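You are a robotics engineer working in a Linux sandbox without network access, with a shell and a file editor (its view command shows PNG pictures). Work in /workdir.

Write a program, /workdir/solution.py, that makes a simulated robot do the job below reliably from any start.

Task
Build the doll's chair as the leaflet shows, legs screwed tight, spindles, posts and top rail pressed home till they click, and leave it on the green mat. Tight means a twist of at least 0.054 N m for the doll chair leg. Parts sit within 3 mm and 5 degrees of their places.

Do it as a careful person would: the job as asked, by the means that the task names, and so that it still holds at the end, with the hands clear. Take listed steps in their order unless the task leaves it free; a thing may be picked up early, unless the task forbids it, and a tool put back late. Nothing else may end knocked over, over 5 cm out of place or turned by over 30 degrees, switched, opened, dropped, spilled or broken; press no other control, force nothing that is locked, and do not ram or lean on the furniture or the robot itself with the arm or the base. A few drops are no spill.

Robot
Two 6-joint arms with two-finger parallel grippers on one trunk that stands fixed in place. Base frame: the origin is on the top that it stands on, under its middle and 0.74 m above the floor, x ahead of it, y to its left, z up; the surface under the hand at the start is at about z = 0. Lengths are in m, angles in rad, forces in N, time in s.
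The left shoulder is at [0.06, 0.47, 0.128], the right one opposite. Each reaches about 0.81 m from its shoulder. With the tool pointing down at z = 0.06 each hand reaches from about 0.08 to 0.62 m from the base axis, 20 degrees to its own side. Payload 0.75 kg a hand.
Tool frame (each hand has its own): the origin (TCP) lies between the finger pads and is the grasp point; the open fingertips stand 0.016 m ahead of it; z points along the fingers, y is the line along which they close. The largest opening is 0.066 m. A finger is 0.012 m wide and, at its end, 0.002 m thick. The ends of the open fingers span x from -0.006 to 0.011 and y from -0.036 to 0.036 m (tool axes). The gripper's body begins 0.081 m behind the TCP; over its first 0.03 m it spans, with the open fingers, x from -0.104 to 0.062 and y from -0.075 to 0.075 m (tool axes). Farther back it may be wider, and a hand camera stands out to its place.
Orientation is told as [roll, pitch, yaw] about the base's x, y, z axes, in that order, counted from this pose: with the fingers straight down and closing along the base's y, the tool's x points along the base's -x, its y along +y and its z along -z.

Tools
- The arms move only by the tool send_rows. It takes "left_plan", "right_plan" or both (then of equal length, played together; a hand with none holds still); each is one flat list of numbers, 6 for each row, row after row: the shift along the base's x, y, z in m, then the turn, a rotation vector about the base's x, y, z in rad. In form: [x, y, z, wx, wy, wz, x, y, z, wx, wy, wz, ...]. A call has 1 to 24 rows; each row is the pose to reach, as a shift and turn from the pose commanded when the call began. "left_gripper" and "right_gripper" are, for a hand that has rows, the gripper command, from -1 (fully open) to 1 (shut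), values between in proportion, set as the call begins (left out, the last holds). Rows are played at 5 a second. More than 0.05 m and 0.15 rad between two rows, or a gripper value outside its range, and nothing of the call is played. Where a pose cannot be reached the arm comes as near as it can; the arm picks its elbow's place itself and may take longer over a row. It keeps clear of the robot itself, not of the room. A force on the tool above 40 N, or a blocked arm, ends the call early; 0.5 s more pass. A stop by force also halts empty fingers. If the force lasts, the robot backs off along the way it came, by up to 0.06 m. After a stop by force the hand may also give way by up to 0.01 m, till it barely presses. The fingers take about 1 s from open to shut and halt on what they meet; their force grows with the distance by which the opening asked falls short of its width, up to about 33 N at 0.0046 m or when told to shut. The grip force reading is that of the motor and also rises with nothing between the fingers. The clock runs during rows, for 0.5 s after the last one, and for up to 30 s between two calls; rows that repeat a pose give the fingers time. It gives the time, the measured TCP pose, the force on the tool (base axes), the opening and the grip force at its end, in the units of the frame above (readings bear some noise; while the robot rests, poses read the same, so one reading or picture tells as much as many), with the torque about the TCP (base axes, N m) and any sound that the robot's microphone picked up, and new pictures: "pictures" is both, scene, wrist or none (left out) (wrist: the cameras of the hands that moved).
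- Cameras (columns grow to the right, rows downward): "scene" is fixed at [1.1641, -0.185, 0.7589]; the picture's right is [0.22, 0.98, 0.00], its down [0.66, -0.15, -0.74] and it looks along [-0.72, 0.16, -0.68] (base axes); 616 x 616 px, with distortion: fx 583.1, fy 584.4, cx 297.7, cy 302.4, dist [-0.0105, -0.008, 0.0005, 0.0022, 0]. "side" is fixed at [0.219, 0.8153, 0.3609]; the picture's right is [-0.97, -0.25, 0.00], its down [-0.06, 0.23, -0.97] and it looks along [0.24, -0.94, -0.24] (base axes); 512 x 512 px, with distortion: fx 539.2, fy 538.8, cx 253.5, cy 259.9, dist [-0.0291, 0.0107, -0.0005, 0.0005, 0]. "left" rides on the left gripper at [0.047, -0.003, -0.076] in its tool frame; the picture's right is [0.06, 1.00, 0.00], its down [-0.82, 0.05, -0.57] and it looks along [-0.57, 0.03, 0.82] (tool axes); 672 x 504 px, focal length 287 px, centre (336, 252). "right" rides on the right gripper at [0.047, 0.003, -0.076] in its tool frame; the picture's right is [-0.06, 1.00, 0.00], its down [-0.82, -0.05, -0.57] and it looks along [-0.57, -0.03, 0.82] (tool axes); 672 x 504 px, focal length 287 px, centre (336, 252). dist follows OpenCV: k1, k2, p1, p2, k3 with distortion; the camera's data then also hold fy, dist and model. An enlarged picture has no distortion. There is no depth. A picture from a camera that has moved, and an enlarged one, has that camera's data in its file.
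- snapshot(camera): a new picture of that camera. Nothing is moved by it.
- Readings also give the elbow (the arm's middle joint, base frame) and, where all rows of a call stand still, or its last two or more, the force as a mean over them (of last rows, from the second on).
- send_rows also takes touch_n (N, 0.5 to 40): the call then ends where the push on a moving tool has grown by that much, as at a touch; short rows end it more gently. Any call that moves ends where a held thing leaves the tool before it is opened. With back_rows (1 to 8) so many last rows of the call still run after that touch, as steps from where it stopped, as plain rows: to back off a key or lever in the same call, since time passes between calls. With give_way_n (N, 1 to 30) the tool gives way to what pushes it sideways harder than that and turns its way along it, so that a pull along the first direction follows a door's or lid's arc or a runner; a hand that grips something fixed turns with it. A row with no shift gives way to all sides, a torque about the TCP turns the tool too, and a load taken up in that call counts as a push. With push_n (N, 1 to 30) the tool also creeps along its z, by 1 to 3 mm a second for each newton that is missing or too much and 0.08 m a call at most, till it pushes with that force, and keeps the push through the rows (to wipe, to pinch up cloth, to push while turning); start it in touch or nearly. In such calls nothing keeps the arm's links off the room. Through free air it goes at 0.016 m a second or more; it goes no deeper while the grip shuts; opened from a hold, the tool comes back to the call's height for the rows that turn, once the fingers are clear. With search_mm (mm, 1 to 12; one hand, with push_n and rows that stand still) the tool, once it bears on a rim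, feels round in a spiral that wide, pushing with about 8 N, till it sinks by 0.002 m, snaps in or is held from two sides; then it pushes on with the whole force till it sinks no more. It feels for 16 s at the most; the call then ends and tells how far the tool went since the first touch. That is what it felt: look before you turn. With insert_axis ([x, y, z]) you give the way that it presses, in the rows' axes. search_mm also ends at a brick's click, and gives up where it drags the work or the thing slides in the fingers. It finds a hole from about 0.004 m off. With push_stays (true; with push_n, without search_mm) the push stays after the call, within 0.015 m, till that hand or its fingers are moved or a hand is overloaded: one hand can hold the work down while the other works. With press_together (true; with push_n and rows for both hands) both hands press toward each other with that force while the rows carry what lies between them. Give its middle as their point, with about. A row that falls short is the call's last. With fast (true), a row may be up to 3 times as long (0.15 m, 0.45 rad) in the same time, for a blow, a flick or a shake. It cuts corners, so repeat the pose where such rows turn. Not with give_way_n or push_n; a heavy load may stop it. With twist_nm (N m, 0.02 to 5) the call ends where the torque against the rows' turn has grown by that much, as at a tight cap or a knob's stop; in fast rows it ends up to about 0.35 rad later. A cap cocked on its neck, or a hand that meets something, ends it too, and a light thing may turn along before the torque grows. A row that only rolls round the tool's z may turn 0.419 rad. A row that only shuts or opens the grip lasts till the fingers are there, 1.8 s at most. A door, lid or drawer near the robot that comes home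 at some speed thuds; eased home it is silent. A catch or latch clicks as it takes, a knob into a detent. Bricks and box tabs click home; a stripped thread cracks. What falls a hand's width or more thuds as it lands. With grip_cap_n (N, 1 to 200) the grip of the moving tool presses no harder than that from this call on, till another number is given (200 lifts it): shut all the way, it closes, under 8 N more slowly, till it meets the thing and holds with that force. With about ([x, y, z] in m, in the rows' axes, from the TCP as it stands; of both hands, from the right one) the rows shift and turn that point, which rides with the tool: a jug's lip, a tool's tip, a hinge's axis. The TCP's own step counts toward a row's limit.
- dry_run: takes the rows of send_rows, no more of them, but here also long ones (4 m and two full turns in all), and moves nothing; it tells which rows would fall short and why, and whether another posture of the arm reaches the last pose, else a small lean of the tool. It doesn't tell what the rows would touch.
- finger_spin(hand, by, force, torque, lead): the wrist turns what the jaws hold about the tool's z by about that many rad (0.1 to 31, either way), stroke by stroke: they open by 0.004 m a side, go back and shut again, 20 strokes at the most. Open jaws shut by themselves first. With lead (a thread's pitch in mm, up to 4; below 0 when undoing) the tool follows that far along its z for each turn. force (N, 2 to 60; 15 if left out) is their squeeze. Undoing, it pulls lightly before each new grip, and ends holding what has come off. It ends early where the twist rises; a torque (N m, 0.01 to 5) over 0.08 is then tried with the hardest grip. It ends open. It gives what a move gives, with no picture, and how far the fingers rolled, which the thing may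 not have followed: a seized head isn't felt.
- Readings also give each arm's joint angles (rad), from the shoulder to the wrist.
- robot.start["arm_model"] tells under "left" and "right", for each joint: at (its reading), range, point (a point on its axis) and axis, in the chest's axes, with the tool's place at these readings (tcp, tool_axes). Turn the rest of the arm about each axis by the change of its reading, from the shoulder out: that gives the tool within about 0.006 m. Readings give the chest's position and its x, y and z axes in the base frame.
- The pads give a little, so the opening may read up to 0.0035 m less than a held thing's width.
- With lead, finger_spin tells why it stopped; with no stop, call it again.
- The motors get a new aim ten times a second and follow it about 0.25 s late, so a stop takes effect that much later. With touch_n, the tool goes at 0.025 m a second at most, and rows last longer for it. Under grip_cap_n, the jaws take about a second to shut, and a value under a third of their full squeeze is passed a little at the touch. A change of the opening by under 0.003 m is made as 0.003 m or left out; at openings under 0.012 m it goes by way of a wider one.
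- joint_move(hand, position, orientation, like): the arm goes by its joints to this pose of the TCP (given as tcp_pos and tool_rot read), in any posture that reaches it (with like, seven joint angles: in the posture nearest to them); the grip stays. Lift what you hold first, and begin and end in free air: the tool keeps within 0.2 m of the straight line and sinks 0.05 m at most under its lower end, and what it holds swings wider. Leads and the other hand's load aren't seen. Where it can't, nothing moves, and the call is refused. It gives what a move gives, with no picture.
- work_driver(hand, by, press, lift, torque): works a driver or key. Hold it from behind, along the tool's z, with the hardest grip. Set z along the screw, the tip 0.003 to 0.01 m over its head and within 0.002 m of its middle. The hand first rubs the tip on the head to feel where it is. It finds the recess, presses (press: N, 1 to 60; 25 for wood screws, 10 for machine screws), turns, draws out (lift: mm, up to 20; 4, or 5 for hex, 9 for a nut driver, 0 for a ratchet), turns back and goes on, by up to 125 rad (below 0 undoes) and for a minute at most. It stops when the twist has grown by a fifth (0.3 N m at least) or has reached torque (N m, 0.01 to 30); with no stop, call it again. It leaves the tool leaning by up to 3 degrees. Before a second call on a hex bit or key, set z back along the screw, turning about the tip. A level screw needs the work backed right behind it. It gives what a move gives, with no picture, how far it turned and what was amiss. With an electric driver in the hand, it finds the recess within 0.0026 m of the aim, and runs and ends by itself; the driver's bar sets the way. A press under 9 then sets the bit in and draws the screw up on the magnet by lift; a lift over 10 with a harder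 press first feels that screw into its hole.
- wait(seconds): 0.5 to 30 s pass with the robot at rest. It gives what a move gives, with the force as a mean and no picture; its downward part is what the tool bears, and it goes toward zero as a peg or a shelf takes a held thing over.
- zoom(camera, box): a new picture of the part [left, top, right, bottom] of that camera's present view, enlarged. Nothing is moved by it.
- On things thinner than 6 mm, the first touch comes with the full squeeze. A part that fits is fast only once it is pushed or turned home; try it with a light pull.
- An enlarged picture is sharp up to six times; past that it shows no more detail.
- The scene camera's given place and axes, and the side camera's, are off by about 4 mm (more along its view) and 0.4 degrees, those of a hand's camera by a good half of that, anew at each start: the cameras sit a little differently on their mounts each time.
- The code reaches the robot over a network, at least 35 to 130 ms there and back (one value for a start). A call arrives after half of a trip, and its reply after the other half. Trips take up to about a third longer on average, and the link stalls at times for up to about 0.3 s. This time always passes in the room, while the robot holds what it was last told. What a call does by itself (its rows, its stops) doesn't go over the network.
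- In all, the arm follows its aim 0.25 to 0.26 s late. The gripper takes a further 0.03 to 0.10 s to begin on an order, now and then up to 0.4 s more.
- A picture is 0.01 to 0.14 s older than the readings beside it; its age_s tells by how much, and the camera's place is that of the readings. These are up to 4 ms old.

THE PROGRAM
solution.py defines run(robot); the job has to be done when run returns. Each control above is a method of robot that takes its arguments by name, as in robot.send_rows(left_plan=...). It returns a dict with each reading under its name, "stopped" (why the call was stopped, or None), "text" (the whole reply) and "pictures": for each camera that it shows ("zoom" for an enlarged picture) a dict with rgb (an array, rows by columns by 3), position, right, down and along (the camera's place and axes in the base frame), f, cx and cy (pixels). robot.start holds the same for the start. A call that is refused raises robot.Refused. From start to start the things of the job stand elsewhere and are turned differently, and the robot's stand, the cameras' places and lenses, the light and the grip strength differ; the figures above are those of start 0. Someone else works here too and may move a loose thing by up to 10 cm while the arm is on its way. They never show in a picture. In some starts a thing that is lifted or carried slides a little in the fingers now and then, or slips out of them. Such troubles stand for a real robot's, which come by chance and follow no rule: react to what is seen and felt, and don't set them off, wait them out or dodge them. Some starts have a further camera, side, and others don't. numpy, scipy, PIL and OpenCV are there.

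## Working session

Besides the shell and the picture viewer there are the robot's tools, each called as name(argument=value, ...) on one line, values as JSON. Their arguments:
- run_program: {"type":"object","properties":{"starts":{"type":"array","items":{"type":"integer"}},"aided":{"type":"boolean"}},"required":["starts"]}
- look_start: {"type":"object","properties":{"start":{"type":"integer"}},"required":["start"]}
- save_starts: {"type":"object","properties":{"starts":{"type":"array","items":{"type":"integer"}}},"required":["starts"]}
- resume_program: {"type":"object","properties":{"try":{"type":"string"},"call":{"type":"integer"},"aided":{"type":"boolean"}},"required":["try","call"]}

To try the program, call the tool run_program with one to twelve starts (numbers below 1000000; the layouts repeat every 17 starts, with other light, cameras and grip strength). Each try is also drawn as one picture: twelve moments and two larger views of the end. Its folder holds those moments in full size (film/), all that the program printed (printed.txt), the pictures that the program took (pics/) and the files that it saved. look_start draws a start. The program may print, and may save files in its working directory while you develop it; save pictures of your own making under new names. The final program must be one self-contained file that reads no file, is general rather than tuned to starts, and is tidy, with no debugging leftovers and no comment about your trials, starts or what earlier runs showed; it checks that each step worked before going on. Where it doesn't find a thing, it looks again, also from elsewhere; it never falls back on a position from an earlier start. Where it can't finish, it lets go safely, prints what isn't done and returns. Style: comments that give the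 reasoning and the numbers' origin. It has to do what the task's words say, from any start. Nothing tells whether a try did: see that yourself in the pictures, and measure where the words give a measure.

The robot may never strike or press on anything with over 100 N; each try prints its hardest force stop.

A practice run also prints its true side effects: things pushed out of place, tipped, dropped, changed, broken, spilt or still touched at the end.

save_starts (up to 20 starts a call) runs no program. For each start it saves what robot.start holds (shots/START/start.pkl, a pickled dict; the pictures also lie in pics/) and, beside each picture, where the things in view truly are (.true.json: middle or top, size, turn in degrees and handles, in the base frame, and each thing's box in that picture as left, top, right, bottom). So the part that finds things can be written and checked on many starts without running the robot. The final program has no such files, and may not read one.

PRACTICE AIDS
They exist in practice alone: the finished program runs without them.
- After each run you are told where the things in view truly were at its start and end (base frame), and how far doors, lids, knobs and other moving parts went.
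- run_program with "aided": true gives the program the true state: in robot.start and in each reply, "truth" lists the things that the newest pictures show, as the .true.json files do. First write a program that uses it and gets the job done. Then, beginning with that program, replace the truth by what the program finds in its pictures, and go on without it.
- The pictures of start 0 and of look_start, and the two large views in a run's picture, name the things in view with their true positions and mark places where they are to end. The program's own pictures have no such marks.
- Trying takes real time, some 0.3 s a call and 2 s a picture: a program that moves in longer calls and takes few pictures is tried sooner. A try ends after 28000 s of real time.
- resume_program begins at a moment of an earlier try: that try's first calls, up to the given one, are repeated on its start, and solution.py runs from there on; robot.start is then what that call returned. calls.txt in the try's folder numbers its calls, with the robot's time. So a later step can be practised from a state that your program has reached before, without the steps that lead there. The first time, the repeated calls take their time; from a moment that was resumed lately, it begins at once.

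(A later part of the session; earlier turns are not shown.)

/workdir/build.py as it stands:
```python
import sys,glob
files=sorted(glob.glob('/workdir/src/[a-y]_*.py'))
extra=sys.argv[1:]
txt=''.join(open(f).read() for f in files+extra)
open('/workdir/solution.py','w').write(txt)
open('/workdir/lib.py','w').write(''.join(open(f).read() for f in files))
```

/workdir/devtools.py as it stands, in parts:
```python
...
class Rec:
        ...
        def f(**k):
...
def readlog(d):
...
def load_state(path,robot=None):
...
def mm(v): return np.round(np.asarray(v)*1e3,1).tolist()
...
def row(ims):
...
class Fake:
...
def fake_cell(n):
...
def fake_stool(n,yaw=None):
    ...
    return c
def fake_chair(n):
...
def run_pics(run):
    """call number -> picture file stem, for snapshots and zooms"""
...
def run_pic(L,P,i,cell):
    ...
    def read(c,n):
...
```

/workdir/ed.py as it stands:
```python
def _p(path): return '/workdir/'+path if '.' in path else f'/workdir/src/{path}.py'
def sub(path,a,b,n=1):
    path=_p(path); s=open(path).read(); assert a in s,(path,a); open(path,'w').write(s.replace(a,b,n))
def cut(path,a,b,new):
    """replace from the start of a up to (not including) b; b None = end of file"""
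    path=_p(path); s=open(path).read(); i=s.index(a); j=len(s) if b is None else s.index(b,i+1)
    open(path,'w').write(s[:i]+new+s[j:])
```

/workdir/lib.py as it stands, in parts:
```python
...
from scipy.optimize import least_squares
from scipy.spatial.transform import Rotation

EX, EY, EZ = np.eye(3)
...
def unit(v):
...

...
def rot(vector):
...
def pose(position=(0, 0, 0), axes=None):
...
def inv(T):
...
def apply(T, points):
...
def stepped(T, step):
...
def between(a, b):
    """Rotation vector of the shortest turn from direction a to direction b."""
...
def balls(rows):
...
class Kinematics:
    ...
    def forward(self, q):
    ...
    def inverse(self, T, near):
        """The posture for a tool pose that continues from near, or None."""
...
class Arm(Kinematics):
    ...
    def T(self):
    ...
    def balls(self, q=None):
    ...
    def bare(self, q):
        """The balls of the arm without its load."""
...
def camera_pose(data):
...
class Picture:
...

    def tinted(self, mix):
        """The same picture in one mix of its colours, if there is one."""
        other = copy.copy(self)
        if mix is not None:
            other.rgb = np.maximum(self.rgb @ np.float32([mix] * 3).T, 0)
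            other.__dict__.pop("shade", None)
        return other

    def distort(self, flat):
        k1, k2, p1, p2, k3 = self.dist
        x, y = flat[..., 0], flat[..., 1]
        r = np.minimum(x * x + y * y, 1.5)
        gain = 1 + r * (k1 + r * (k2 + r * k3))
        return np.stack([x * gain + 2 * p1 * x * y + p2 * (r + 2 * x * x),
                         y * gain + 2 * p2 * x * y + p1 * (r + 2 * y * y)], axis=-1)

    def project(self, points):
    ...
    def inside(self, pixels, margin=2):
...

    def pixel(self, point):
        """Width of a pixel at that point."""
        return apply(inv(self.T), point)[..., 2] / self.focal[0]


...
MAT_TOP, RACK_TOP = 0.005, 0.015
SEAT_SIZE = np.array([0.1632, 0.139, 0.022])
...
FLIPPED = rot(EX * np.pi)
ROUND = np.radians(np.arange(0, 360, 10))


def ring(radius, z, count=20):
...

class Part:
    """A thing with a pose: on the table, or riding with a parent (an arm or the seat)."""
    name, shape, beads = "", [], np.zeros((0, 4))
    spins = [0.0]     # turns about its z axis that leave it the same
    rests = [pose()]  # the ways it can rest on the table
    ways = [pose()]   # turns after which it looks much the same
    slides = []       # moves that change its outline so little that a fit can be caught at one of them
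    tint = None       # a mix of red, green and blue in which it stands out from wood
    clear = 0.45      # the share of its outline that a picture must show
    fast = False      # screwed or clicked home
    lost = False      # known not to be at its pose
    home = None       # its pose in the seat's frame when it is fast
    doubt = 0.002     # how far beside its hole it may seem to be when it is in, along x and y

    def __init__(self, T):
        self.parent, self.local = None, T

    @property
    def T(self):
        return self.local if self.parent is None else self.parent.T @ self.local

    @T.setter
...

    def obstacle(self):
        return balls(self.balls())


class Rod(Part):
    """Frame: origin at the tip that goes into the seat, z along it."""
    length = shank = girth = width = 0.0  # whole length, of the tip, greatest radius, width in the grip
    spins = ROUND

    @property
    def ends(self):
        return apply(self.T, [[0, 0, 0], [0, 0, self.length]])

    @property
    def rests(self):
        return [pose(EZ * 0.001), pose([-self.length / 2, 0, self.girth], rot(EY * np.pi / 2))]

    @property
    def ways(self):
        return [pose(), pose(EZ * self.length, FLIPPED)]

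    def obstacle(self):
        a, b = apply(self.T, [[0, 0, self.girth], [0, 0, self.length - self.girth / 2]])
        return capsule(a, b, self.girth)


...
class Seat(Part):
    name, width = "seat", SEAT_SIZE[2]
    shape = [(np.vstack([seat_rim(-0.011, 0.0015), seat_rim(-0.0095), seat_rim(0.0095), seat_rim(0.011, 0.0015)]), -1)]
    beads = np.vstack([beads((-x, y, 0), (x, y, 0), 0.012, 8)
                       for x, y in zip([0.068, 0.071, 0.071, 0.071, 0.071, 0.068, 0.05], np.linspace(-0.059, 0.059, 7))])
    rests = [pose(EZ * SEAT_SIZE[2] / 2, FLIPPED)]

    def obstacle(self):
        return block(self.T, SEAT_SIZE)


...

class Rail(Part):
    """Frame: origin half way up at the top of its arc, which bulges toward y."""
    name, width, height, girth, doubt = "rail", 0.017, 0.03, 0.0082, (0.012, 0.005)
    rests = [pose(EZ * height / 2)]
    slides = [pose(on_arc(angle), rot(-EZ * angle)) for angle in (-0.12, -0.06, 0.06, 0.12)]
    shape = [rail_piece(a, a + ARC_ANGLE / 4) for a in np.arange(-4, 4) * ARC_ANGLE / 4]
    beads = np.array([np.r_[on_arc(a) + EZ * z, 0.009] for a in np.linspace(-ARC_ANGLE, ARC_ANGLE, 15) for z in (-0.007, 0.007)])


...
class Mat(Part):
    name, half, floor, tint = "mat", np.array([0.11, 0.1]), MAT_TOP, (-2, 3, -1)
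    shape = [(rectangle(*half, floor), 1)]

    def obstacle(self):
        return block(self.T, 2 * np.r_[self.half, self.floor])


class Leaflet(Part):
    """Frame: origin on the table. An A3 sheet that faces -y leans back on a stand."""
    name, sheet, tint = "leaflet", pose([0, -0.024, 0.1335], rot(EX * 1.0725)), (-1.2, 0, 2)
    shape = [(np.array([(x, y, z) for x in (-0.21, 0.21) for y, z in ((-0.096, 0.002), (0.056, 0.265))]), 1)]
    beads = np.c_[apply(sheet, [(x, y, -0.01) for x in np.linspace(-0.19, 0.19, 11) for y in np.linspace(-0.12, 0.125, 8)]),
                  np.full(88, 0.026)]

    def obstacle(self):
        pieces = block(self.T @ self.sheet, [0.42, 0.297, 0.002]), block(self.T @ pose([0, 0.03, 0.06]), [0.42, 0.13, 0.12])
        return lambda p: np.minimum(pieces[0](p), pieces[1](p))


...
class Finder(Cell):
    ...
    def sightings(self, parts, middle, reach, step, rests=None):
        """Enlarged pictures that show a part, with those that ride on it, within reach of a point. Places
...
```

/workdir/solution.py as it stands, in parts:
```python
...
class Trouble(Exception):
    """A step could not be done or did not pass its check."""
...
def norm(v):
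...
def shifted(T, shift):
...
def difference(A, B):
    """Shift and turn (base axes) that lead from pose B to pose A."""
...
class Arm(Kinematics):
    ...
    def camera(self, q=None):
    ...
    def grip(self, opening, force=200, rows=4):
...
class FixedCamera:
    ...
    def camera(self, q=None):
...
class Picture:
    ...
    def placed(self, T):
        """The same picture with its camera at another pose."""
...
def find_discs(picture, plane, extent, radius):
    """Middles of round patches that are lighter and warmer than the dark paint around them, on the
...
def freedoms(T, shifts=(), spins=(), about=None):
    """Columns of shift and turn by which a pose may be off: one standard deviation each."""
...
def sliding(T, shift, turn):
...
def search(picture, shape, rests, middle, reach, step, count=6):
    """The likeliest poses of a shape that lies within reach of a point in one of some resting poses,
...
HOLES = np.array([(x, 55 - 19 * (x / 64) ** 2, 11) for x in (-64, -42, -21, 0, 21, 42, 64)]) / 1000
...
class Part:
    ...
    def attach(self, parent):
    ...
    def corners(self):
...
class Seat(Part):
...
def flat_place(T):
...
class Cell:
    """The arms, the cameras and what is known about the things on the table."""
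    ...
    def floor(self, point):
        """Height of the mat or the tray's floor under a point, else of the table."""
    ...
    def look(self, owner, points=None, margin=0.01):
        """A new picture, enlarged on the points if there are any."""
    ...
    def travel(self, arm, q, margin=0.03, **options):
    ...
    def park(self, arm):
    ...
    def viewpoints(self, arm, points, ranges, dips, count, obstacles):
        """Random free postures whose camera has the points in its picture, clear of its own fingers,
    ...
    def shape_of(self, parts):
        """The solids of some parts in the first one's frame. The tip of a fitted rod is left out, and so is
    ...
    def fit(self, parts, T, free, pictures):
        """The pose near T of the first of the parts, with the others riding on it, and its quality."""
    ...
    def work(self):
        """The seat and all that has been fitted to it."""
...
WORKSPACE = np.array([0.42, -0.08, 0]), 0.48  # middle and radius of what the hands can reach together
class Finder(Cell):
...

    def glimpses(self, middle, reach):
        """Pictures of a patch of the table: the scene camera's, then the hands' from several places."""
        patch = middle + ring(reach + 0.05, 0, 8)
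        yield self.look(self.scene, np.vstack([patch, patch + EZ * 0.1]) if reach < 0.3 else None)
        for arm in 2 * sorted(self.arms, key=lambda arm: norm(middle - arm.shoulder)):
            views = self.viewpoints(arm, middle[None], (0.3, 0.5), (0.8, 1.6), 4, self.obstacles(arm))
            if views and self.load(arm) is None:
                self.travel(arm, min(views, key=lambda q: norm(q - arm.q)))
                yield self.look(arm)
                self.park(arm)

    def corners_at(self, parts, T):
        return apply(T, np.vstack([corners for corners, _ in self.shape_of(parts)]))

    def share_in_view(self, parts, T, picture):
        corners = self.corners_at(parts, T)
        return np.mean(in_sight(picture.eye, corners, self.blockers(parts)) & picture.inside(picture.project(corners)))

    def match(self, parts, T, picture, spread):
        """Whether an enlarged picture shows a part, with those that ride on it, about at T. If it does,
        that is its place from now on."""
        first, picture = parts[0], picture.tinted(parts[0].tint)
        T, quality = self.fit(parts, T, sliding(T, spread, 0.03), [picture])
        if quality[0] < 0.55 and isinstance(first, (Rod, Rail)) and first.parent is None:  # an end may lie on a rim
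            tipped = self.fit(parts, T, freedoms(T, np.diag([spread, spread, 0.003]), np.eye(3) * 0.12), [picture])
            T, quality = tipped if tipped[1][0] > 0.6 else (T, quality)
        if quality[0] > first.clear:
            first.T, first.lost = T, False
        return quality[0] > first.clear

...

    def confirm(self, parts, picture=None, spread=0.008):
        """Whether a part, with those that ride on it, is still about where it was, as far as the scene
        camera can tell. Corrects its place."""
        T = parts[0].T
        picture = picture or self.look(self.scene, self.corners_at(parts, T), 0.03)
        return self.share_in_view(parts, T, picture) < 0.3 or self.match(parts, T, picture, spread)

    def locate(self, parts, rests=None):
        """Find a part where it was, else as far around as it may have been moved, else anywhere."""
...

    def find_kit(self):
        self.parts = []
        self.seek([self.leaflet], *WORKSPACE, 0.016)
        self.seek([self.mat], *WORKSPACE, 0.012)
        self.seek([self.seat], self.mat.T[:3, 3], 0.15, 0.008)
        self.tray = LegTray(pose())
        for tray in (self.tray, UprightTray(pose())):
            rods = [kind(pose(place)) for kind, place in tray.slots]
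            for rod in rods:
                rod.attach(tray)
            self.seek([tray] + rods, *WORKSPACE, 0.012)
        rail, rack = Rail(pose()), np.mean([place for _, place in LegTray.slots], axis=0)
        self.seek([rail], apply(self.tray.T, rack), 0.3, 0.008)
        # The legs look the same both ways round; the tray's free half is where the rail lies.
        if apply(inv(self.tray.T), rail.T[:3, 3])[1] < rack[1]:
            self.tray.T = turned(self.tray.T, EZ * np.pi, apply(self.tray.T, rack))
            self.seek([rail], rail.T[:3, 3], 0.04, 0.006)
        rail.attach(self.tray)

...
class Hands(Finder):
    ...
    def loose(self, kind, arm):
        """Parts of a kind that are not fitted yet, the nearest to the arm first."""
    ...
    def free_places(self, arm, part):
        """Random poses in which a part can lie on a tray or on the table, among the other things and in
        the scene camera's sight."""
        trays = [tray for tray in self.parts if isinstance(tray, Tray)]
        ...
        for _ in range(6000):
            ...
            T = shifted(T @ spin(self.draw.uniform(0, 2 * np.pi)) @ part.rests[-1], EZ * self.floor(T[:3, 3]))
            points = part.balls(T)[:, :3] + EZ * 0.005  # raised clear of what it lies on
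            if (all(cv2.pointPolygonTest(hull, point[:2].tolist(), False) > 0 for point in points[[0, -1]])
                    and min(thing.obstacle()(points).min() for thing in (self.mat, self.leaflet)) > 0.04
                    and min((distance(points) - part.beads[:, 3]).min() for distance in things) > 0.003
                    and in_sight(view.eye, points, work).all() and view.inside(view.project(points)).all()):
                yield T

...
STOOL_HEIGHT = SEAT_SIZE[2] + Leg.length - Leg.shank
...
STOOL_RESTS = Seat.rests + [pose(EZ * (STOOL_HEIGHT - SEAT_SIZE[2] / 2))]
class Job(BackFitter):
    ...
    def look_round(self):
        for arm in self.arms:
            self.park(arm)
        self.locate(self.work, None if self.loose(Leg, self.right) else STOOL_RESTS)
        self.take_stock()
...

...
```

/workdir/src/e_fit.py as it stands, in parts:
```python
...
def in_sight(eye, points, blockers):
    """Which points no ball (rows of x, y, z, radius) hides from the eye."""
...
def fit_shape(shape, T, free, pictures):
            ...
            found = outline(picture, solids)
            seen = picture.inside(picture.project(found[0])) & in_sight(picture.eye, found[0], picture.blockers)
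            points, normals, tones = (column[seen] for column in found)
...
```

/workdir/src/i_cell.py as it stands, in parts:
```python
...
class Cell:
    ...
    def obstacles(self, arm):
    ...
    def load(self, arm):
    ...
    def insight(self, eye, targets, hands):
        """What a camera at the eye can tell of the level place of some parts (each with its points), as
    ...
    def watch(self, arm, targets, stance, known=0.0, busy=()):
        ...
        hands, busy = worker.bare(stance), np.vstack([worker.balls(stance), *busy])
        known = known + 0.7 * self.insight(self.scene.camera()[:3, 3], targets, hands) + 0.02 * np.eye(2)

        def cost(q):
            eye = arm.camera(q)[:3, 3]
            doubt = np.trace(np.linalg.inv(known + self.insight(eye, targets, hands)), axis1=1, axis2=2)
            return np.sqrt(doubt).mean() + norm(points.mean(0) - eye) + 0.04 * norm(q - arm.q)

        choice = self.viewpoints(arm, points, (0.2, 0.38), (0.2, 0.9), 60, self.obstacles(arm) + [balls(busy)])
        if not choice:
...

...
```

```bash
cd /workdir; cat > t28.py <<'E'
from devtools import *
run='042_start37'; L=readlog(run); c=load_state(run+'/x1132'); rail=c.load(c.right)
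for i in range(1123,1135):
    n,k,r,_=L[i]
    print(i,n,{a:(len(b)//6 if 'plan' in a else b) for a,b in k.items() if a!='box'},r.get('t'),r.get('right_tcp_pos'),r.get('right_contact_force'),r.get('right_gripper_width'),r.get('right_grasp_force'))
print(L[1132][2]['text'][:330])
k=L[1132][1]; plan=np.reshape(k['right_plan'],(-1,6)); c.right.read(L[1131][2]); T0=c.right.motors.forward(c.right.q); q=c.right.q
for j,row_ in enumerate(plan):
    q=c.right.motors.inverse(stepped(T0,row_),q); T=c.right.forward(q); B=rail.balls(T@rail.local)
    if j%2==0: print(j+1,T[:3,3].round(3),q.round(2),round(min((d(B[:,:3])-B[:,3]).min() for d in c.obstacles(c.right)),3))
print(rail.local.round(3))
E
python3 t28.py; grep -E "^\[11[0-3]" runs/042_start37/notes.txt | grep -v back | tail -8 | cut -c1-160
```

```text
1123 send_rows {'right_plan': 9} 1690.8 [0.526, -0.3732, 0.0411] [1.6, -0.8, 2.1] 0.0368 0.0
1124 send_rows {'right_plan': 3} 1692.0 [0.5258, -0.3717, 0.0397] [-0.2, -0.4, 1.9] 0.0368 0.1
1125 send_rows {'right_plan': 3} 1693.2 [0.5258, -0.3712, 0.0393] [-2.6, 0.3, 2.1] 0.0368 0.0
1126 send_rows {'right_plan': 3} 1694.5 [0.5267, -0.3709, 0.0388] [1.4, 0.8, 1.6] 0.0368 0.0
1127 send_rows {'right_plan': 3} 1695.7 [0.5266, -0.3716, 0.0411] [1.9, -0.1, -3.9] 0.0368 0.1
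1128 send_rows {'right_plan': 1} 1696.5 [0.5267, -0.3716, 0.0414] [0.2, 0.0, -0.7] 0.0368 0.1
1129 send_rows {'right_plan': 6, 'right_gripper': 1.0, 'grip_cap_n': 200} 1698.7 [0.527, -0.3714, 0.0425] [-3.7, 0.3, -0.3] 0.0166 33.0
1130 send_rows {'right_plan': 8} 1700.9 [0.5271, -0.3714, 0.0778] [4.9, -0.2, -4.4] 0.0166 33.1
1131 send_rows {'left_plan': 18} 1705.4 [0.5271, -0.3715, 0.0794] [3.4, -0.3, -3.4] 0.0166 33.1
1132 send_rows {'right_plan': 24} 1710.2 [0.5753, -0.1779, 0.3509] [-7.1, -2.9, -5.5] 0.0 26.0
1133 snapshot {'camera': 'scene'} None None None None None
1134 snapshot {'camera': 'left'} None None None None None
t: 1710.2
left_tcp_pos: [0.3543, 0.1297, 0.3903]
left_tool_rot: [0.742, -1.052, -1.881]
left_contact_force: [0.0, -0.7, 1.2]
left_wrist_torque: [0.02, -0.05, 0.03]
left_gripper_width: 0.0
left_grasp_force: 25.5
left_joint angles: [0.712, -0.284, 0.0, 1.754, 0.621, 0.592, -1.04]
left_elbow: [0.0389, 0.4879, 0.4327]
right_tcp_pos:
1 [ 0.533 -0.364  0.082] [-0.05  0.67  1.21  0.67  1.59 -2.19] 0.035
3 [ 0.548 -0.357  0.1  ] [-0.01  0.65  1.15  0.61  1.56 -2.16] 0.05
5 [ 0.564 -0.348  0.123] [ 0.03  0.62  1.08  0.55  1.53 -2.12] 0.068
7 [ 0.581 -0.336  0.157] [ 0.08  0.59  1.    0.46  1.5  -2.07] 0.098
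9 [ 0.598 -0.32   0.204] [ 0.14  0.55  0.9   0.36  1.45 -2.02] 0.143
11 [ 0.61  -0.301  0.266] [ 0.21  0.5   0.8   0.24  1.39 -1.95] 0.206
13 [ 0.611 -0.282  0.339] [ 0.28  0.45  0.7   0.12  1.33 -1.88] 0.253
15 [ 0.605 -0.246  0.351] [ 0.37  0.45  0.67  0.03  1.3  -1.66] 0.241
17 [ 0.585 -0.201  0.344] [ 0.47  0.45  0.69 -0.02  1.29 -1.32] 0.209
19 [ 0.562 -0.158  0.338] [ 0.57  0.45  0.71 -0.08  1.28 -0.97] 0.18
21 [ 0.537 -0.119  0.333] [ 0.67  0.45  0.74 -0.13  1.27 -0.65] 0.15
23 [ 0.511 -0.085  0.329] [ 0.76  0.45  0.76 -0.19  1.26 -0.35] 0.112
[[-0.715  0.145 -0.684  0.031]
 [ 0.2    0.98  -0.001 -0.002]
 [ 0.67  -0.137 -0.729 -0.009]
 [ 0.     0.     0.     1.   ]]
[1116 1676s] work [-1.6, -1.3, 0.0, 0.0, 0.0, -4.5] 0.68 0
[1116 1676s] discs 0 [0.0, 0.0, 0.0]
[1118 1681s] match rail scene [0.1, 0.1, 0.0, 0.0, 0.0, 0.5] [0.83]
[1118 1681s] fetch rail 0.34
[1122 1688s] pick rail [0.8, 0.4, 1.1, -3.6, -1.8, 0.3] [0.72 0.69]
[1132 1710s] !! TROUBLE the right arm stopped in row 19 (right hand): the held thing left the tool; the commanded pose is now the measured one ['fit_rail:2258',
[1135 1710s] == freeing the hands
[1138 1714s] == looking how things stand
```

```bash
cd /workdir; cp -r src old/src_ctx10a; cat > /tmp/p3.py <<'E'
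import sys; sys.path.insert(0,'/workdir')
from ed import *
sub('a_geom','from scipy.spatial.transform import Rotation','from scipy.spatial import ConvexHull\nfrom scipy.spatial.transform import Rotation')
cut('d_view','    def tinted(self, mix):','    def distort(','''    def tinted(self, tint):
        """The same picture in the lightest of some mixes of its colours, up to a limit, if there is a tint."""
        other = copy.copy(self)
        if tint is not None:
            mixes, limit = tint
            other.rgb = np.dstack([np.clip((self.rgb @ np.float32(mixes).T).max(2), 0, limit)] * 3)
            other.__dict__.pop("shade", None)
        return other

''')
sub('d_view','''    def pixel(self, point):''','''    def shows(self, points, blockers):
        return self.inside(self.project(points)) & in_sight(self.eye, points, blockers)

    def pixel(self, point):''')
sub('e_fit','seen = picture.inside(picture.project(found[0])) & in_sight(picture.eye, found[0], picture.blockers)','seen = picture.shows(found[0], picture.blockers)')
sub('f_parts','"mat", np.array([0.11, 0.1]), MAT_TOP, (-2, 3, -1)','"mat", np.array([0.11, 0.1]), MAT_TOP, ([GREEN], 999)')
sub('f_parts','rot(EX * 1.0725)), (-1.2, 0, 2)','rot(EX * 1.0725)), ([BLUE], 999)')
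sub('f_parts','''ROUND = np.radians(np.arange(0, 360, 10))
''','''ROUND = np.radians(np.arange(0, 360, 10))
BROWN, GREEN, BLUE = (1, 0, -1), (-2, 3, -1), (-1.2, 0, 2)  # mixes in which wood, the mat and paper are light
''')
sub('f_parts','''class Part:
''','''def resting(corners, centre):
    """The poses in which a body can rest on the table: any small tilt would raise its centre of mass."""
    rests = []
    for down in ConvexHull(corners).equations[:, :3]:
        R = rot(between(down + 1e-6, -EZ))
        heights = ((corners - centre) @ R.T @ unit(np.vstack([-EZ, ring(0.25, -1)])).T).max(0)
        if heights.argmin() == 0 and all(R[2] @ rest[2, :3] < 0.95 for rest in rests):
            rests.append(pose(EZ * np.max(corners @ down), R))
    return rests


class Part:
''')
sub('f_parts','''    rests = [pose()]  # the ways it can rest on the table
    ways = [pose()]   # turns after which it looks much the same
''','''    rest = pose()     # the way it is laid on the table
''')
sub('f_parts','''    tint = None       # a mix of red, green and blue in which it stands out from wood
''','''    tint = None       # colours in which it stands out, for Picture.tinted
''')
cut('f_parts','class Rod(Part):','    def obstacle(self):\n        a, b','''class Piece(Part):
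    """A part that is fitted to the seat, and may fall on the way."""
    fast = False   # screwed or clicked home
    home = None    # its pose in the seat's frame when it is fast
    doubt = 0.002  # how far beside its hole it may seem to be when it is in, along x and y

    @property
    def tint(self):
        """Shadows along a tray's rim look like rods, but they keep their colour; black paint has none."""
        return ([BROWN, GREEN], 80) if self.lost else None


class Rod(Piece):
    """Frame: origin at the tip that goes into the seat, z along it."""
    length = shank = girth = width = 0.0  # whole length, of the tip, greatest radius, width in the grip
    spins = ROUND

    @property
    def ends(self):
        return apply(self.T, [[0, 0, 0], [0, 0, self.length]])

    @property
    def rest(self):
        return pose([-self.length / 2, 0, self.girth], rot(EY * np.pi / 2))

    @property
    def reversal(self):
        """The turn after which it looks much the same."""
        return pose(EZ * self.length, FLIPPED)

''')
sub('f_parts','''    fast = False      # screwed or clicked home
''','')
sub('f_parts','''    home = None       # its pose in the seat's frame when it is fast
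    doubt = 0.002     # how far beside its hole it may seem to be when it is in, along x and y
''','')
sub('f_parts','rests = [pose(EZ * SEAT_SIZE[2] / 2, FLIPPED)]','rest = pose(EZ * SEAT_SIZE[2] / 2, FLIPPED)')
sub('f_parts','class Rail(Part):','class Rail(Piece):')
sub('f_parts','    rests = [pose(EZ * height / 2)]\n','    rest, reversal = pose(EZ * height / 2), pose(axes=rot(EY * np.pi))\n')
sub('f_parts','    def obstacle(self):\n        return balls(self.balls())\n','    def obstacle(self):\n        return balls(self.balls())\n')
E
python3 /tmp/p3.py; grep -n "rests\|\.ways\|(Rod, Rail)" src/*.py | cut -c1-170; python3 - <<'E'
import pickle,glob,cv2,numpy as np
E
ls runs/043_start*/k*_inspect.jpg | awk -F'/k' '{a[$1]=$0} END{for(k in a) print a[k]}' | sort > /tmp/l; rm -f view/a.png; python3 mont.py view/a.png 2 0.5 $(for r in 42 44 46 48 49 50 51 52; do ls runs/043_start$r/k*_inspect.jpg | tail -2 | head -1; done)
```

```text
src/e_fit.py:137:def search(picture, shape, rests, middle, reach, step, count=6):
src/e_fit.py:147:    for rest, tile in itertools.product(rests, grid(np.arange(1 - tiles, tiles, 2) * reach / tiles)):
src/f_parts.py:30:    rests = []
src/f_parts.py:34:        if heights.argmin() == 0 and all(R[2] @ rest[2, :3] < 0.95 for rest in rests):
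src/f_parts.py:35:            rests.append(pose(EZ * np.max(corners @ down), R))
src/f_parts.py:36:    return rests
src/i_find.py:32:        if quality[0] < 0.55 and isinstance(first, (Rod, Rail)) and first.parent is None:  # an end may lie on a rim
src/i_find.py:40:    def sightings(self, parts, middle, reach, step, rests=None):
src/i_find.py:47:            for T in search(picture, self.shape_of(parts), rests or first.rests, middle, reach, step):
src/i_find.py:59:    def seek(self, parts, middle, reach, step, rests=None):
src/i_find.py:60:        if next(self.sightings(parts, middle, reach, step, rests), None) is None:
src/i_find.py:82:        starts = [shifted(part.T @ way, ray * depth) for way in part.ways for depth in (0, 0.015, -0.015, -0.035)]
src/i_find.py:97:    def locate(self, parts, rests=None):
src/i_find.py:102:        if isinstance(first, (Rod, Rail)):
src/i_find.py:108:            self.seek(parts, first.corners().mean(0), 0.15, 0.006, rests)
src/i_find.py:110:            self.seek(parts, *WORKSPACE, 0.008, rests)
src/j_skills.py:253:            T = shifted(T @ spin(self.draw.uniform(0, 2 * np.pi)) @ part.rests[-1], EZ * self.floor(T[:3, 3]))
src/k_job.py:131:        arm.glide(shifted(G, -EZ * 0.005), 0.002, free=False)  # till a fingertip rests on the tray's floor
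src/k_job.py:354:STOOL_RESTS = Seat.rests + [pose(EZ * (STOOL_HEIGHT - SEAT_SIZE[2] / 2))]
```

View /workdir/view/a.png

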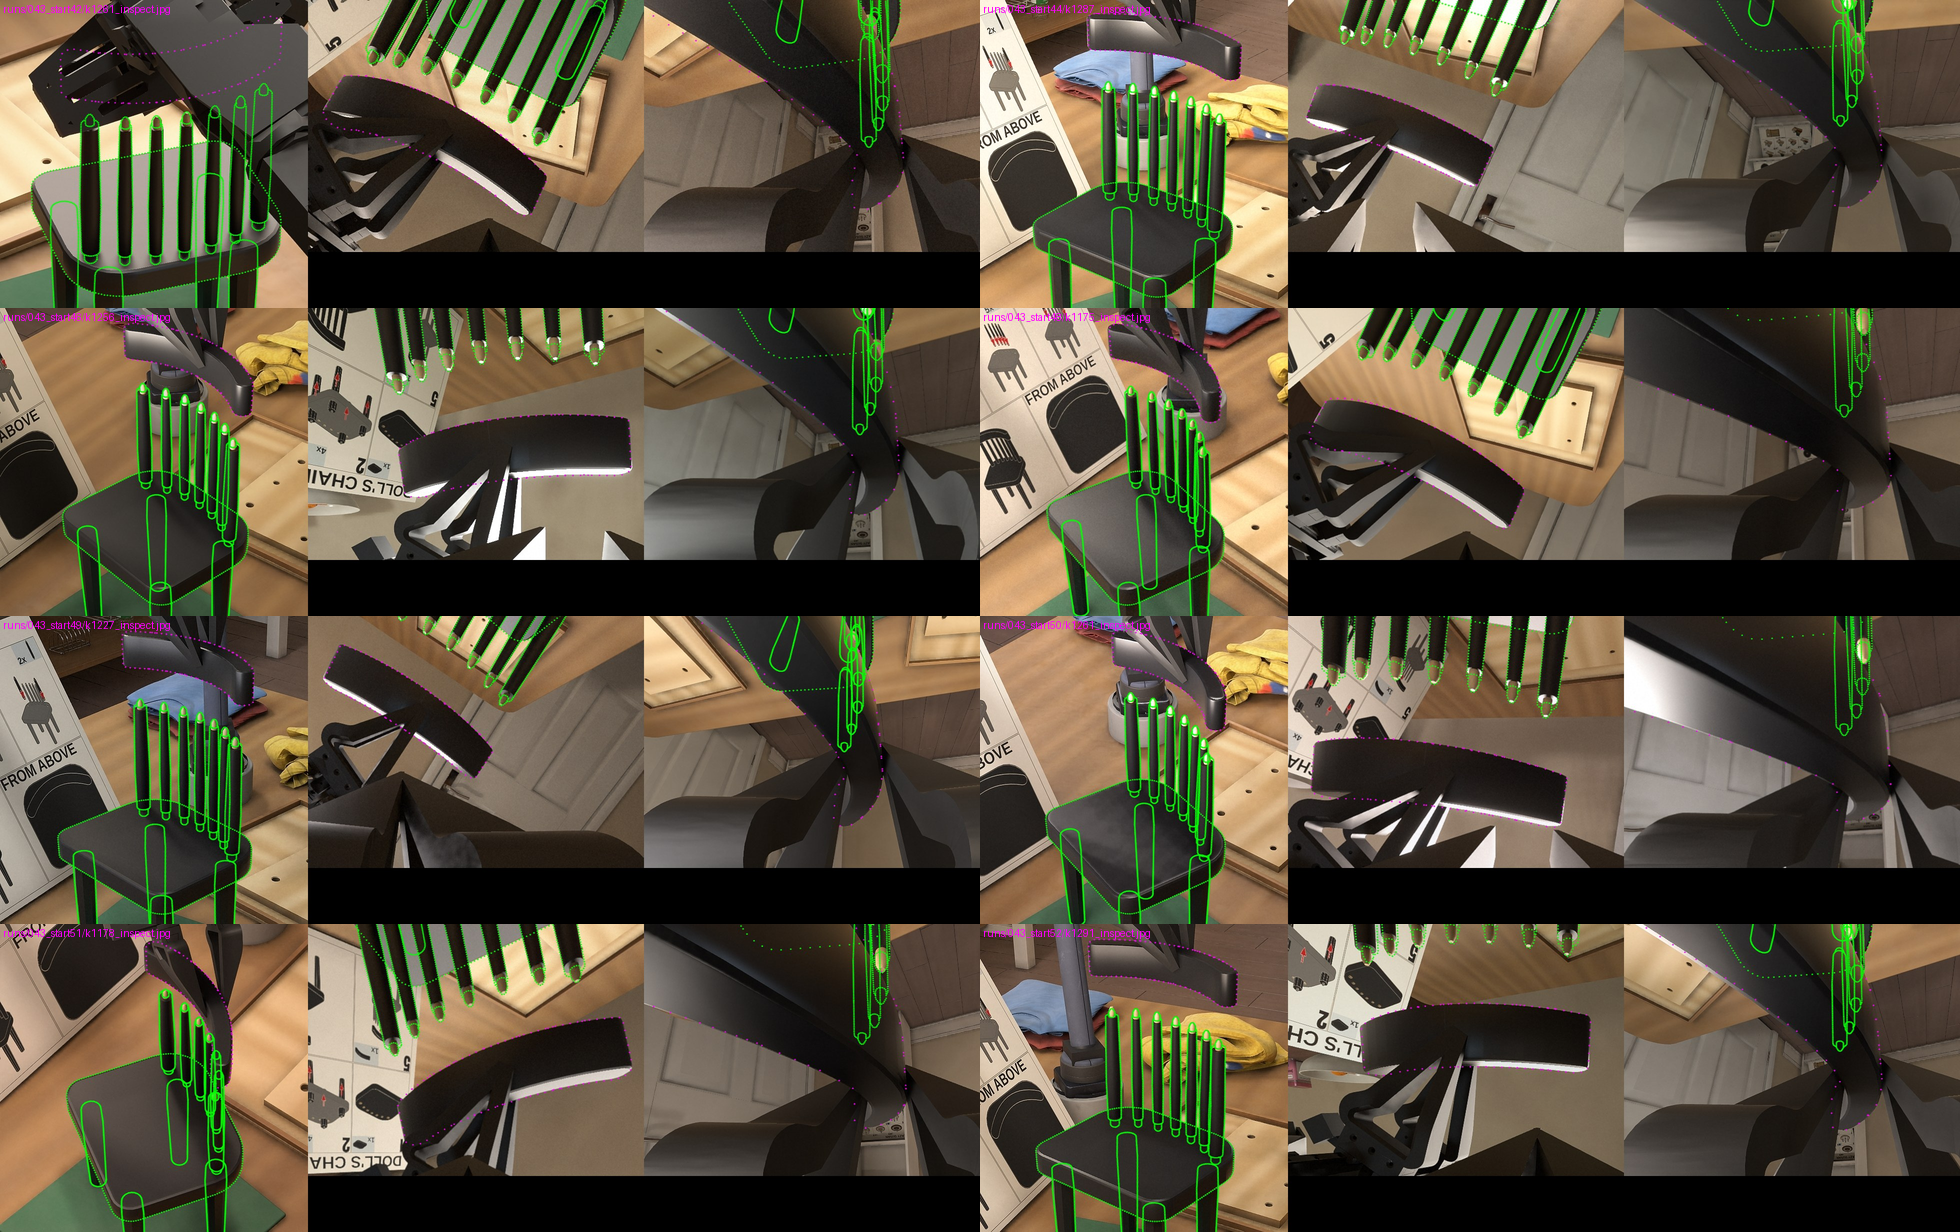

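```bash
cd /workdir; cat > t29.py <<'E'
from devtools import *
run='042_start37'; L,P=run_pics(run); c=load_state(run+'/x1132'); X=np.array([0.761,-0.259,0.023]); ims=[]
import json
for i in sorted(P):
    if i<1135: continue
    d=json.load(open(P[i]+'.json')); T=camera_pose(d); s=apply(inv(T),X); 
    if s[2]<0.05: continue
    u=s[:2]/s[2]*d['f']+[d['cx'],d['cy']]; r=0.1/s[2]*d['f']; im=cv2.imread(P[i]+'.png')
    if 0<u[0]<im.shape[1] and 0<u[1]<im.shape[0] and L[i][1]['camera']!='scene':
        M=np.array([[160/r,0,160-u[0]*160/r],[0,160/r,160-u[1]*160/r]]); ims.append(cv2.warpAffine(im,M,(320,320),flags=cv2.INTER_CUBIC)); cv2.putText(ims[-1],str(i),(5,20),0,.6,(255,0,255))
print(len(ims)); ims=(ims+[ims[0]*0]*12)[:12]
cv2.imwrite('view/a.png',np.vstack([row(ims[:6]),row(ims[6:])]))
E
rm -f view/a.png; python3 t29.py
```

```text
47
```

View /workdir/view/a.png

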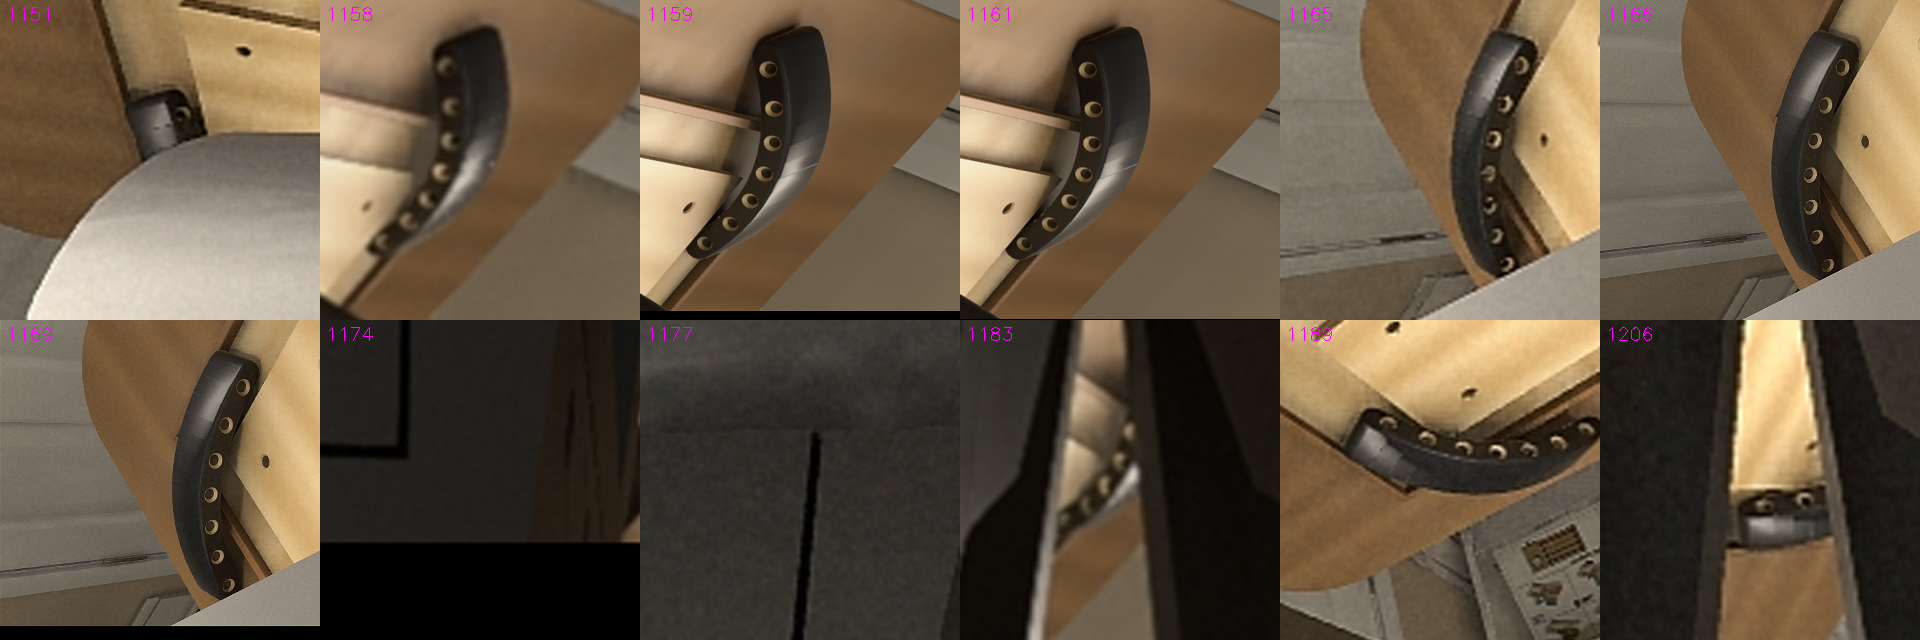

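```bash
cd /workdir; cat > /tmp/p4.py <<'E'
import sys; sys.path.insert(0,'/workdir')
from ed import *
cut('i_find','    def glimpses(self','    def corners_at(','''    def glimpses(self, middle, reach):
        """Pictures of a patch of the table: the scene camera's, then the hands' of what has been seen least."""
        spots = middle + np.vstack([ring(reach * share, 0.03, int(40 * share)) for share in (0.15, 0.35, 0.55, 0.75, 0.95)])
        blockers = np.vstack([part.balls() for part in self.parts if not part.lost] + [np.zeros((0, 4))])
        rim = middle + ring(reach + 0.05, 0, 8)
        picture = self.look(self.scene, np.vstack([rim, rim + EZ * 0.1]) if reach < 0.4 else None)
        yield picture
        wanted = 0.3 ** picture.shows(spots, self.blockers())
        for arm in 3 * [arm for arm in self.arms[::-1] if self.load(arm) is None]:
            def covered(q):
                view = arm.lens.placed(arm.camera(q))
                return view.shows(spots, np.vstack([blockers, arm.bare(q)])) & (view.pixel(spots) < 0.0022)

            arm.grip(0.066)
            aims = self.draw.choice(spots, 10, p=wanted / wanted.sum())
            views = [q for aim in aims for q in self.viewpoints(arm, aim[None], (0.3, 0.5), (0.7, 1.6), 2, self.obstacles(arm))]
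            if views:
                self.travel(arm, max(views, key=lambda q: wanted @ covered(q)))
                wanted *= 0.3 ** covered(arm.q)
                yield self.look(arm)
                self.park(arm)

''')
cut('i_find','    def share_in_view(','    def match(','''    def share_in_view(self, parts, T, picture):
        return picture.shows(self.corners_at(parts, T), self.blockers(parts)).mean()

''')
sub('i_find','isinstance(first, (Rod, Rail)) and first.parent is None:  # an end may lie on a rim','first.lost:  # it may lean on something')
cut('i_find','    def sightings(','    def confirm(','''    def sightings(self, parts, middle, reach, step, rests):
        """Enlarged pictures that show a part, with those that ride on it, in one of some resting poses within
        reach of a point. Places are tried a step apart."""
        first, middle = parts[0], middle * [1, 1, 0]
        for picture in self.glimpses(middle, reach):
            picture, fits = picture.tinted(first.tint), []
            picture.blockers = self.blockers(parts + [self.leaflet])
            for T in search(picture, self.shape_of(parts), rests, middle, reach, step):
                ray, rise = picture.eye - T[:3, 3], 0 if isinstance(first, (Mat, Tray, Leaflet)) else self.floor(T[:3, 3])
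                T = shifted(T, ray * rise / ray[2])
                if self.share_in_view(parts, T, picture) > 0.55:
                    fits.append(self.fit(parts, T, sliding(T, step, 0.06), [picture]))
            for T, _ in sorted(fits, key=lambda fit: -fit[1][0])[:3]:
                self.note("seek", first.name, picture.owner.name, mm(flat_place(T)), _.round(2))
                close = self.look(picture.owner, self.corners_at(parts, T), 0.03)
                if self.match(parts, T, close, 0.006):
                    self.keep("seek", [picture], parts)
                    yield close

    def seek(self, parts, middle, reach, step):
        """Find a part that lies as it was laid out."""
        if next(self.sightings(parts, middle, reach, step, [parts[0].rest]), None) is None:
            raise Trouble(f"the {parts[0].name} is not to be seen")
        self.parts += [part for part in parts if part not in self.parts]

    def cross_check(self, part, first):
        """Whether a second camera bears out a stray piece that a first picture shows. One alone cannot tell
        it from a dark streak, nor whether it lies on something or farther off."""
        points, ray = part.balls()[:, :3], unit(part.T[:3, 3] - first.eye)
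        pictures, blockers = [first], self.blockers([part])
        for arm in sorted(self.arms, key=lambda arm: norm(points[0] - arm.shoulder)):
            def worth(q):
                eye = arm.camera(q)[:3, 3]
                sight = unit(points.mean(0) - eye)
                facing = abs(sight @ part.T[:3, 2]) * (1 if isinstance(part, Rail) else -1)
                return 2 * in_sight(eye, points, blockers).mean() - abs(sight @ ray) + facing

            views = self.viewpoints(arm, points, (0.2, 0.4), (0.5, 1.6), 30, self.obstacles(arm))
            if views and arm is not first.owner and self.load(arm) is None:
                self.travel(arm, max(views, key=worth))
                pictures.append(self.look(arm, points, 0.04))
                self.park(arm)
                break
        if first.owner is not self.scene:
            pictures.append(self.look(self.scene, points, 0.04))
        starts = [shifted(T, ray * depth) for T in (part.T, part.T @ part.reversal) for depth in (0, 0.015, -0.015, -0.035)]
        T, quality = max((self.fit([part], T, freedoms(T, np.eye(3) * 0.006, np.eye(3) * 0.08), pictures) for T in starts),
                         key=lambda fit: fit[1].sum())
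        self.note("cross", mm(difference(T, part.T)), quality.round(2), self.true(part))
        part.T, part.lost = T, np.sum(quality > 0.5) < 2
        if isinstance(part, Rail) and not self.holes_below(part, pictures):
            part.T = T @ part.reversal
        self.keep("cross", pictures, [part])
        return not part.lost

    def holes_below(self, rail, pictures):
        """Whether the rail's holes are on the side that is taken for its underside; its outline does not tell."""
        picture = max(pictures, key=lambda picture: abs(unit(apply(inv(rail.T), picture.eye))[2]))
        side = np.sign(apply(inv(rail.T), picture.eye)[2])
        face = rail.T @ pose(EZ * side * Rail.height / 2)
        discs = apply(inv(face), find_discs(picture, face, 0.09, 0.005))
        holes = sum(np.linalg.norm(HOLES[:, :2] - HOLES[3, :2] - disc[:2], axis=1).min() < 0.008 for disc in discs)
        self.note("holes", side, holes)
        return (holes > 1) == (side < 0)

''')
cut('i_find','    def locate(','    def find_kit(','''    def locate(self, parts):
        """Find a part where it was, else as far around as it may have been moved or have bounced, else
        anywhere. What has been carried may lie on any side."""
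        first, rests = parts[0], [parts[0].rest]
        if not first.lost and self.confirm(parts):
            return
        if first is self.seat or isinstance(first, Rail):
            body = np.vstack([part.balls(inv(first.T) @ part.T) for part in parts])
            rests = resting(self.corners_at(parts, pose()), np.average(body[:, :3], axis=0, weights=body[:, 3] ** 3))
        first.lost, piece = True, isinstance(first, Piece)
        for middle, reach in ((first.corners().mean(0), 0.3 if piece else 0.15), WORKSPACE):
            for picture in self.sightings(parts, middle, reach, 0.008, rests):
                if not piece or self.cross_check(first, picture):
                    return
        first.lost = piece
        raise Trouble(f"the {first.name} is not to be seen")

''')
sub('k_job','''STOOL_RESTS = Seat.rests + [pose(EZ * (STOOL_HEIGHT - SEAT_SIZE[2] / 2))]


''','')
sub('k_job','self.locate(self.work, None if self.loose(Leg, self.right) else STOOL_RESTS)','self.locate(self.work)')
sub('j_skills','part.rests[-1]','part.rest')
sub('j_skills','''            points = part.balls(T)[:, :3] + EZ * 0.005  # raised clear of what it lies on
''','''            points = part.balls(T)[:, :3] + ring(0.01, 0.005, 5)[:, None]  # raised, and with room to spare
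''')
sub('j_skills','for point in points[[0, -1]])','for point in points[0, [0, -1]])')
sub('j_skills','and in_sight(view.eye, points, work).all() and view.inside(view.project(points)).all()):','and view.shows(points[0], work).all()):')
sub('i_cell','''        known = known + 0.7 * self.insight(self.scene.camera()[:3, 3], targets, hands) + 0.02 * np.eye(2)

        def cost(q):
            eye = arm.camera(q)[:3, 3]
            doubt = np.trace(np.linalg.inv(known + self.insight(eye, targets, hands)), axis1=1, axis2=2)
''','''
        def cost(q):
            eye = arm.camera(q)[:3, 3]
            fixed = 0.7 * self.insight(self.scene.camera()[:3, 3], targets, np.vstack([hands, arm.bare(q)]))
            doubt = np.trace(np.linalg.inv(0.02 * np.eye(2) + known + fixed + self.insight(eye, targets, hands)), axis1=1, axis2=2)
''')
E
python3 /tmp/p4.py; python3 build.py; cp old/solution_041.py solution.py; cat > t30.py <<'E'
from devtools import *
Cell.note=lambda s,*a: print(*a)
def show(c,parts):
    first=parts[0]; body=np.vstack([p.balls(inv(first.T)@p.T) for p in parts]); t=time.time()
    rs=resting(c.corners_at(parts,pose()),np.average(body[:,:3],axis=0,weights=body[:,3]**3))
    print(len(parts),round(time.time()-t,2),[(r[2,:3].round(2).tolist(),round(r[2,3],3)) for r in rs])
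c=fake_cell(0); show(c,[c.seat]); show(c,c.loose(Rail,c.right)); c=fake_stool(0); show(c,c.work); show(c,c.work[:2]); c=fake_chair(0); show(c,c.work)
run='042_start37'; L,P=run_pics(run); c=load_state(run+'/x1132'); rail=c.load(c.right); rail.attach(None); rail.lost=True
body=rail.beads; rests=resting(c.corners_at([rail],pose()),body[:,:3].mean(0))
for i in (1146,1158,1159,1165,1166,1169):
    p=run_pic(L,P,i,c); q=p.tinted(rail.tint); q.blockers=c.blockers([rail,c.leaflet])
    F=search(q,rail.shape,rests,np.array([.6,-.22,0]),0.3,0.008)
    T,ql=max((c.fit([rail],T,freedoms(T,np.diag([.008,.008,.003]),np.eye(3)*.12),[q]) for T in F),key=lambda f:f[1][0])
    rail.T=T; print(i,T[:3,3].round(3),T[2,:3].round(2),ql.round(2),c.holes_below(rail,[p]))
E
python3 t30.py
```

```text
1 0.04 [([-0.0, 1.0, -0.0], 0.07), ([-0.0, -1.0, -0.0], 0.07), ([-0.0, -0.0, -1.0], 0.011), ([-0.0, -0.0, 1.0], 0.011)]
1 0.03 [([-0.0, 1.0, -0.0], 0.031), ([0.08, -1.0, -0.0], 0.008), ([-0.0, -0.0, 1.0], 0.015), ([-0.0, -0.0, -1.0], 0.015)]
5 0.04 [([-0.98, -0.07, 0.16], 0.084), ([0.98, -0.07, 0.16], 0.084), ([-0.1, -0.98, 0.16], 0.074), ([-0.0, 0.99, 0.1], 0.07), ([-0.0, -0.0, 1.0], 0.136), ([-0.0, -0.0, -1.0], 0.011)]
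2 0.04 [([-0.71, -0.0, 0.71], 0.065), ([-0.0, 0.78, 0.63], 0.06), ([-0.0, -0.99, 0.17], 0.07), ([0.99, -0.0, 0.17], 0.082), ([-0.0, -0.0, -1.0], 0.011)]
12 0.06 [([-0.07, 0.74, -0.66], 0.063), ([-0.98, -0.07, 0.16], 0.084), ([0.99, -0.0, 0.12], 0.082), ([-0.0, -0.0, 1.0], 0.136), ([-0.0, 0.99, 0.1], 0.07), ([-0.0, -0.99, 0.17], 0.07)]
holes 1.0 2
1146 [ 0.757 -0.268  0.029] [ 0.14  0.99 -0.05] [0.7] False
holes 1.0 6
1158 [ 0.766 -0.26   0.031] [0.05 1.   0.03] [0.63] False
holes -1.0 7
1159 [ 0.768 -0.261  0.031] [-0.05  1.    0.01] [0.51] True
holes -1.0 7
1165 [ 0.764 -0.255  0.033] [-0.08  1.    0.04] [0.73] True
holes -1.0 6
1166 [ 0.766 -0.26   0.032] [-0.08  0.99  0.07] [0.58] True
holes -1.0 7
1169 [ 0.766 -0.255  0.032] [-0.11  0.99  0.08] [0.6] True
```

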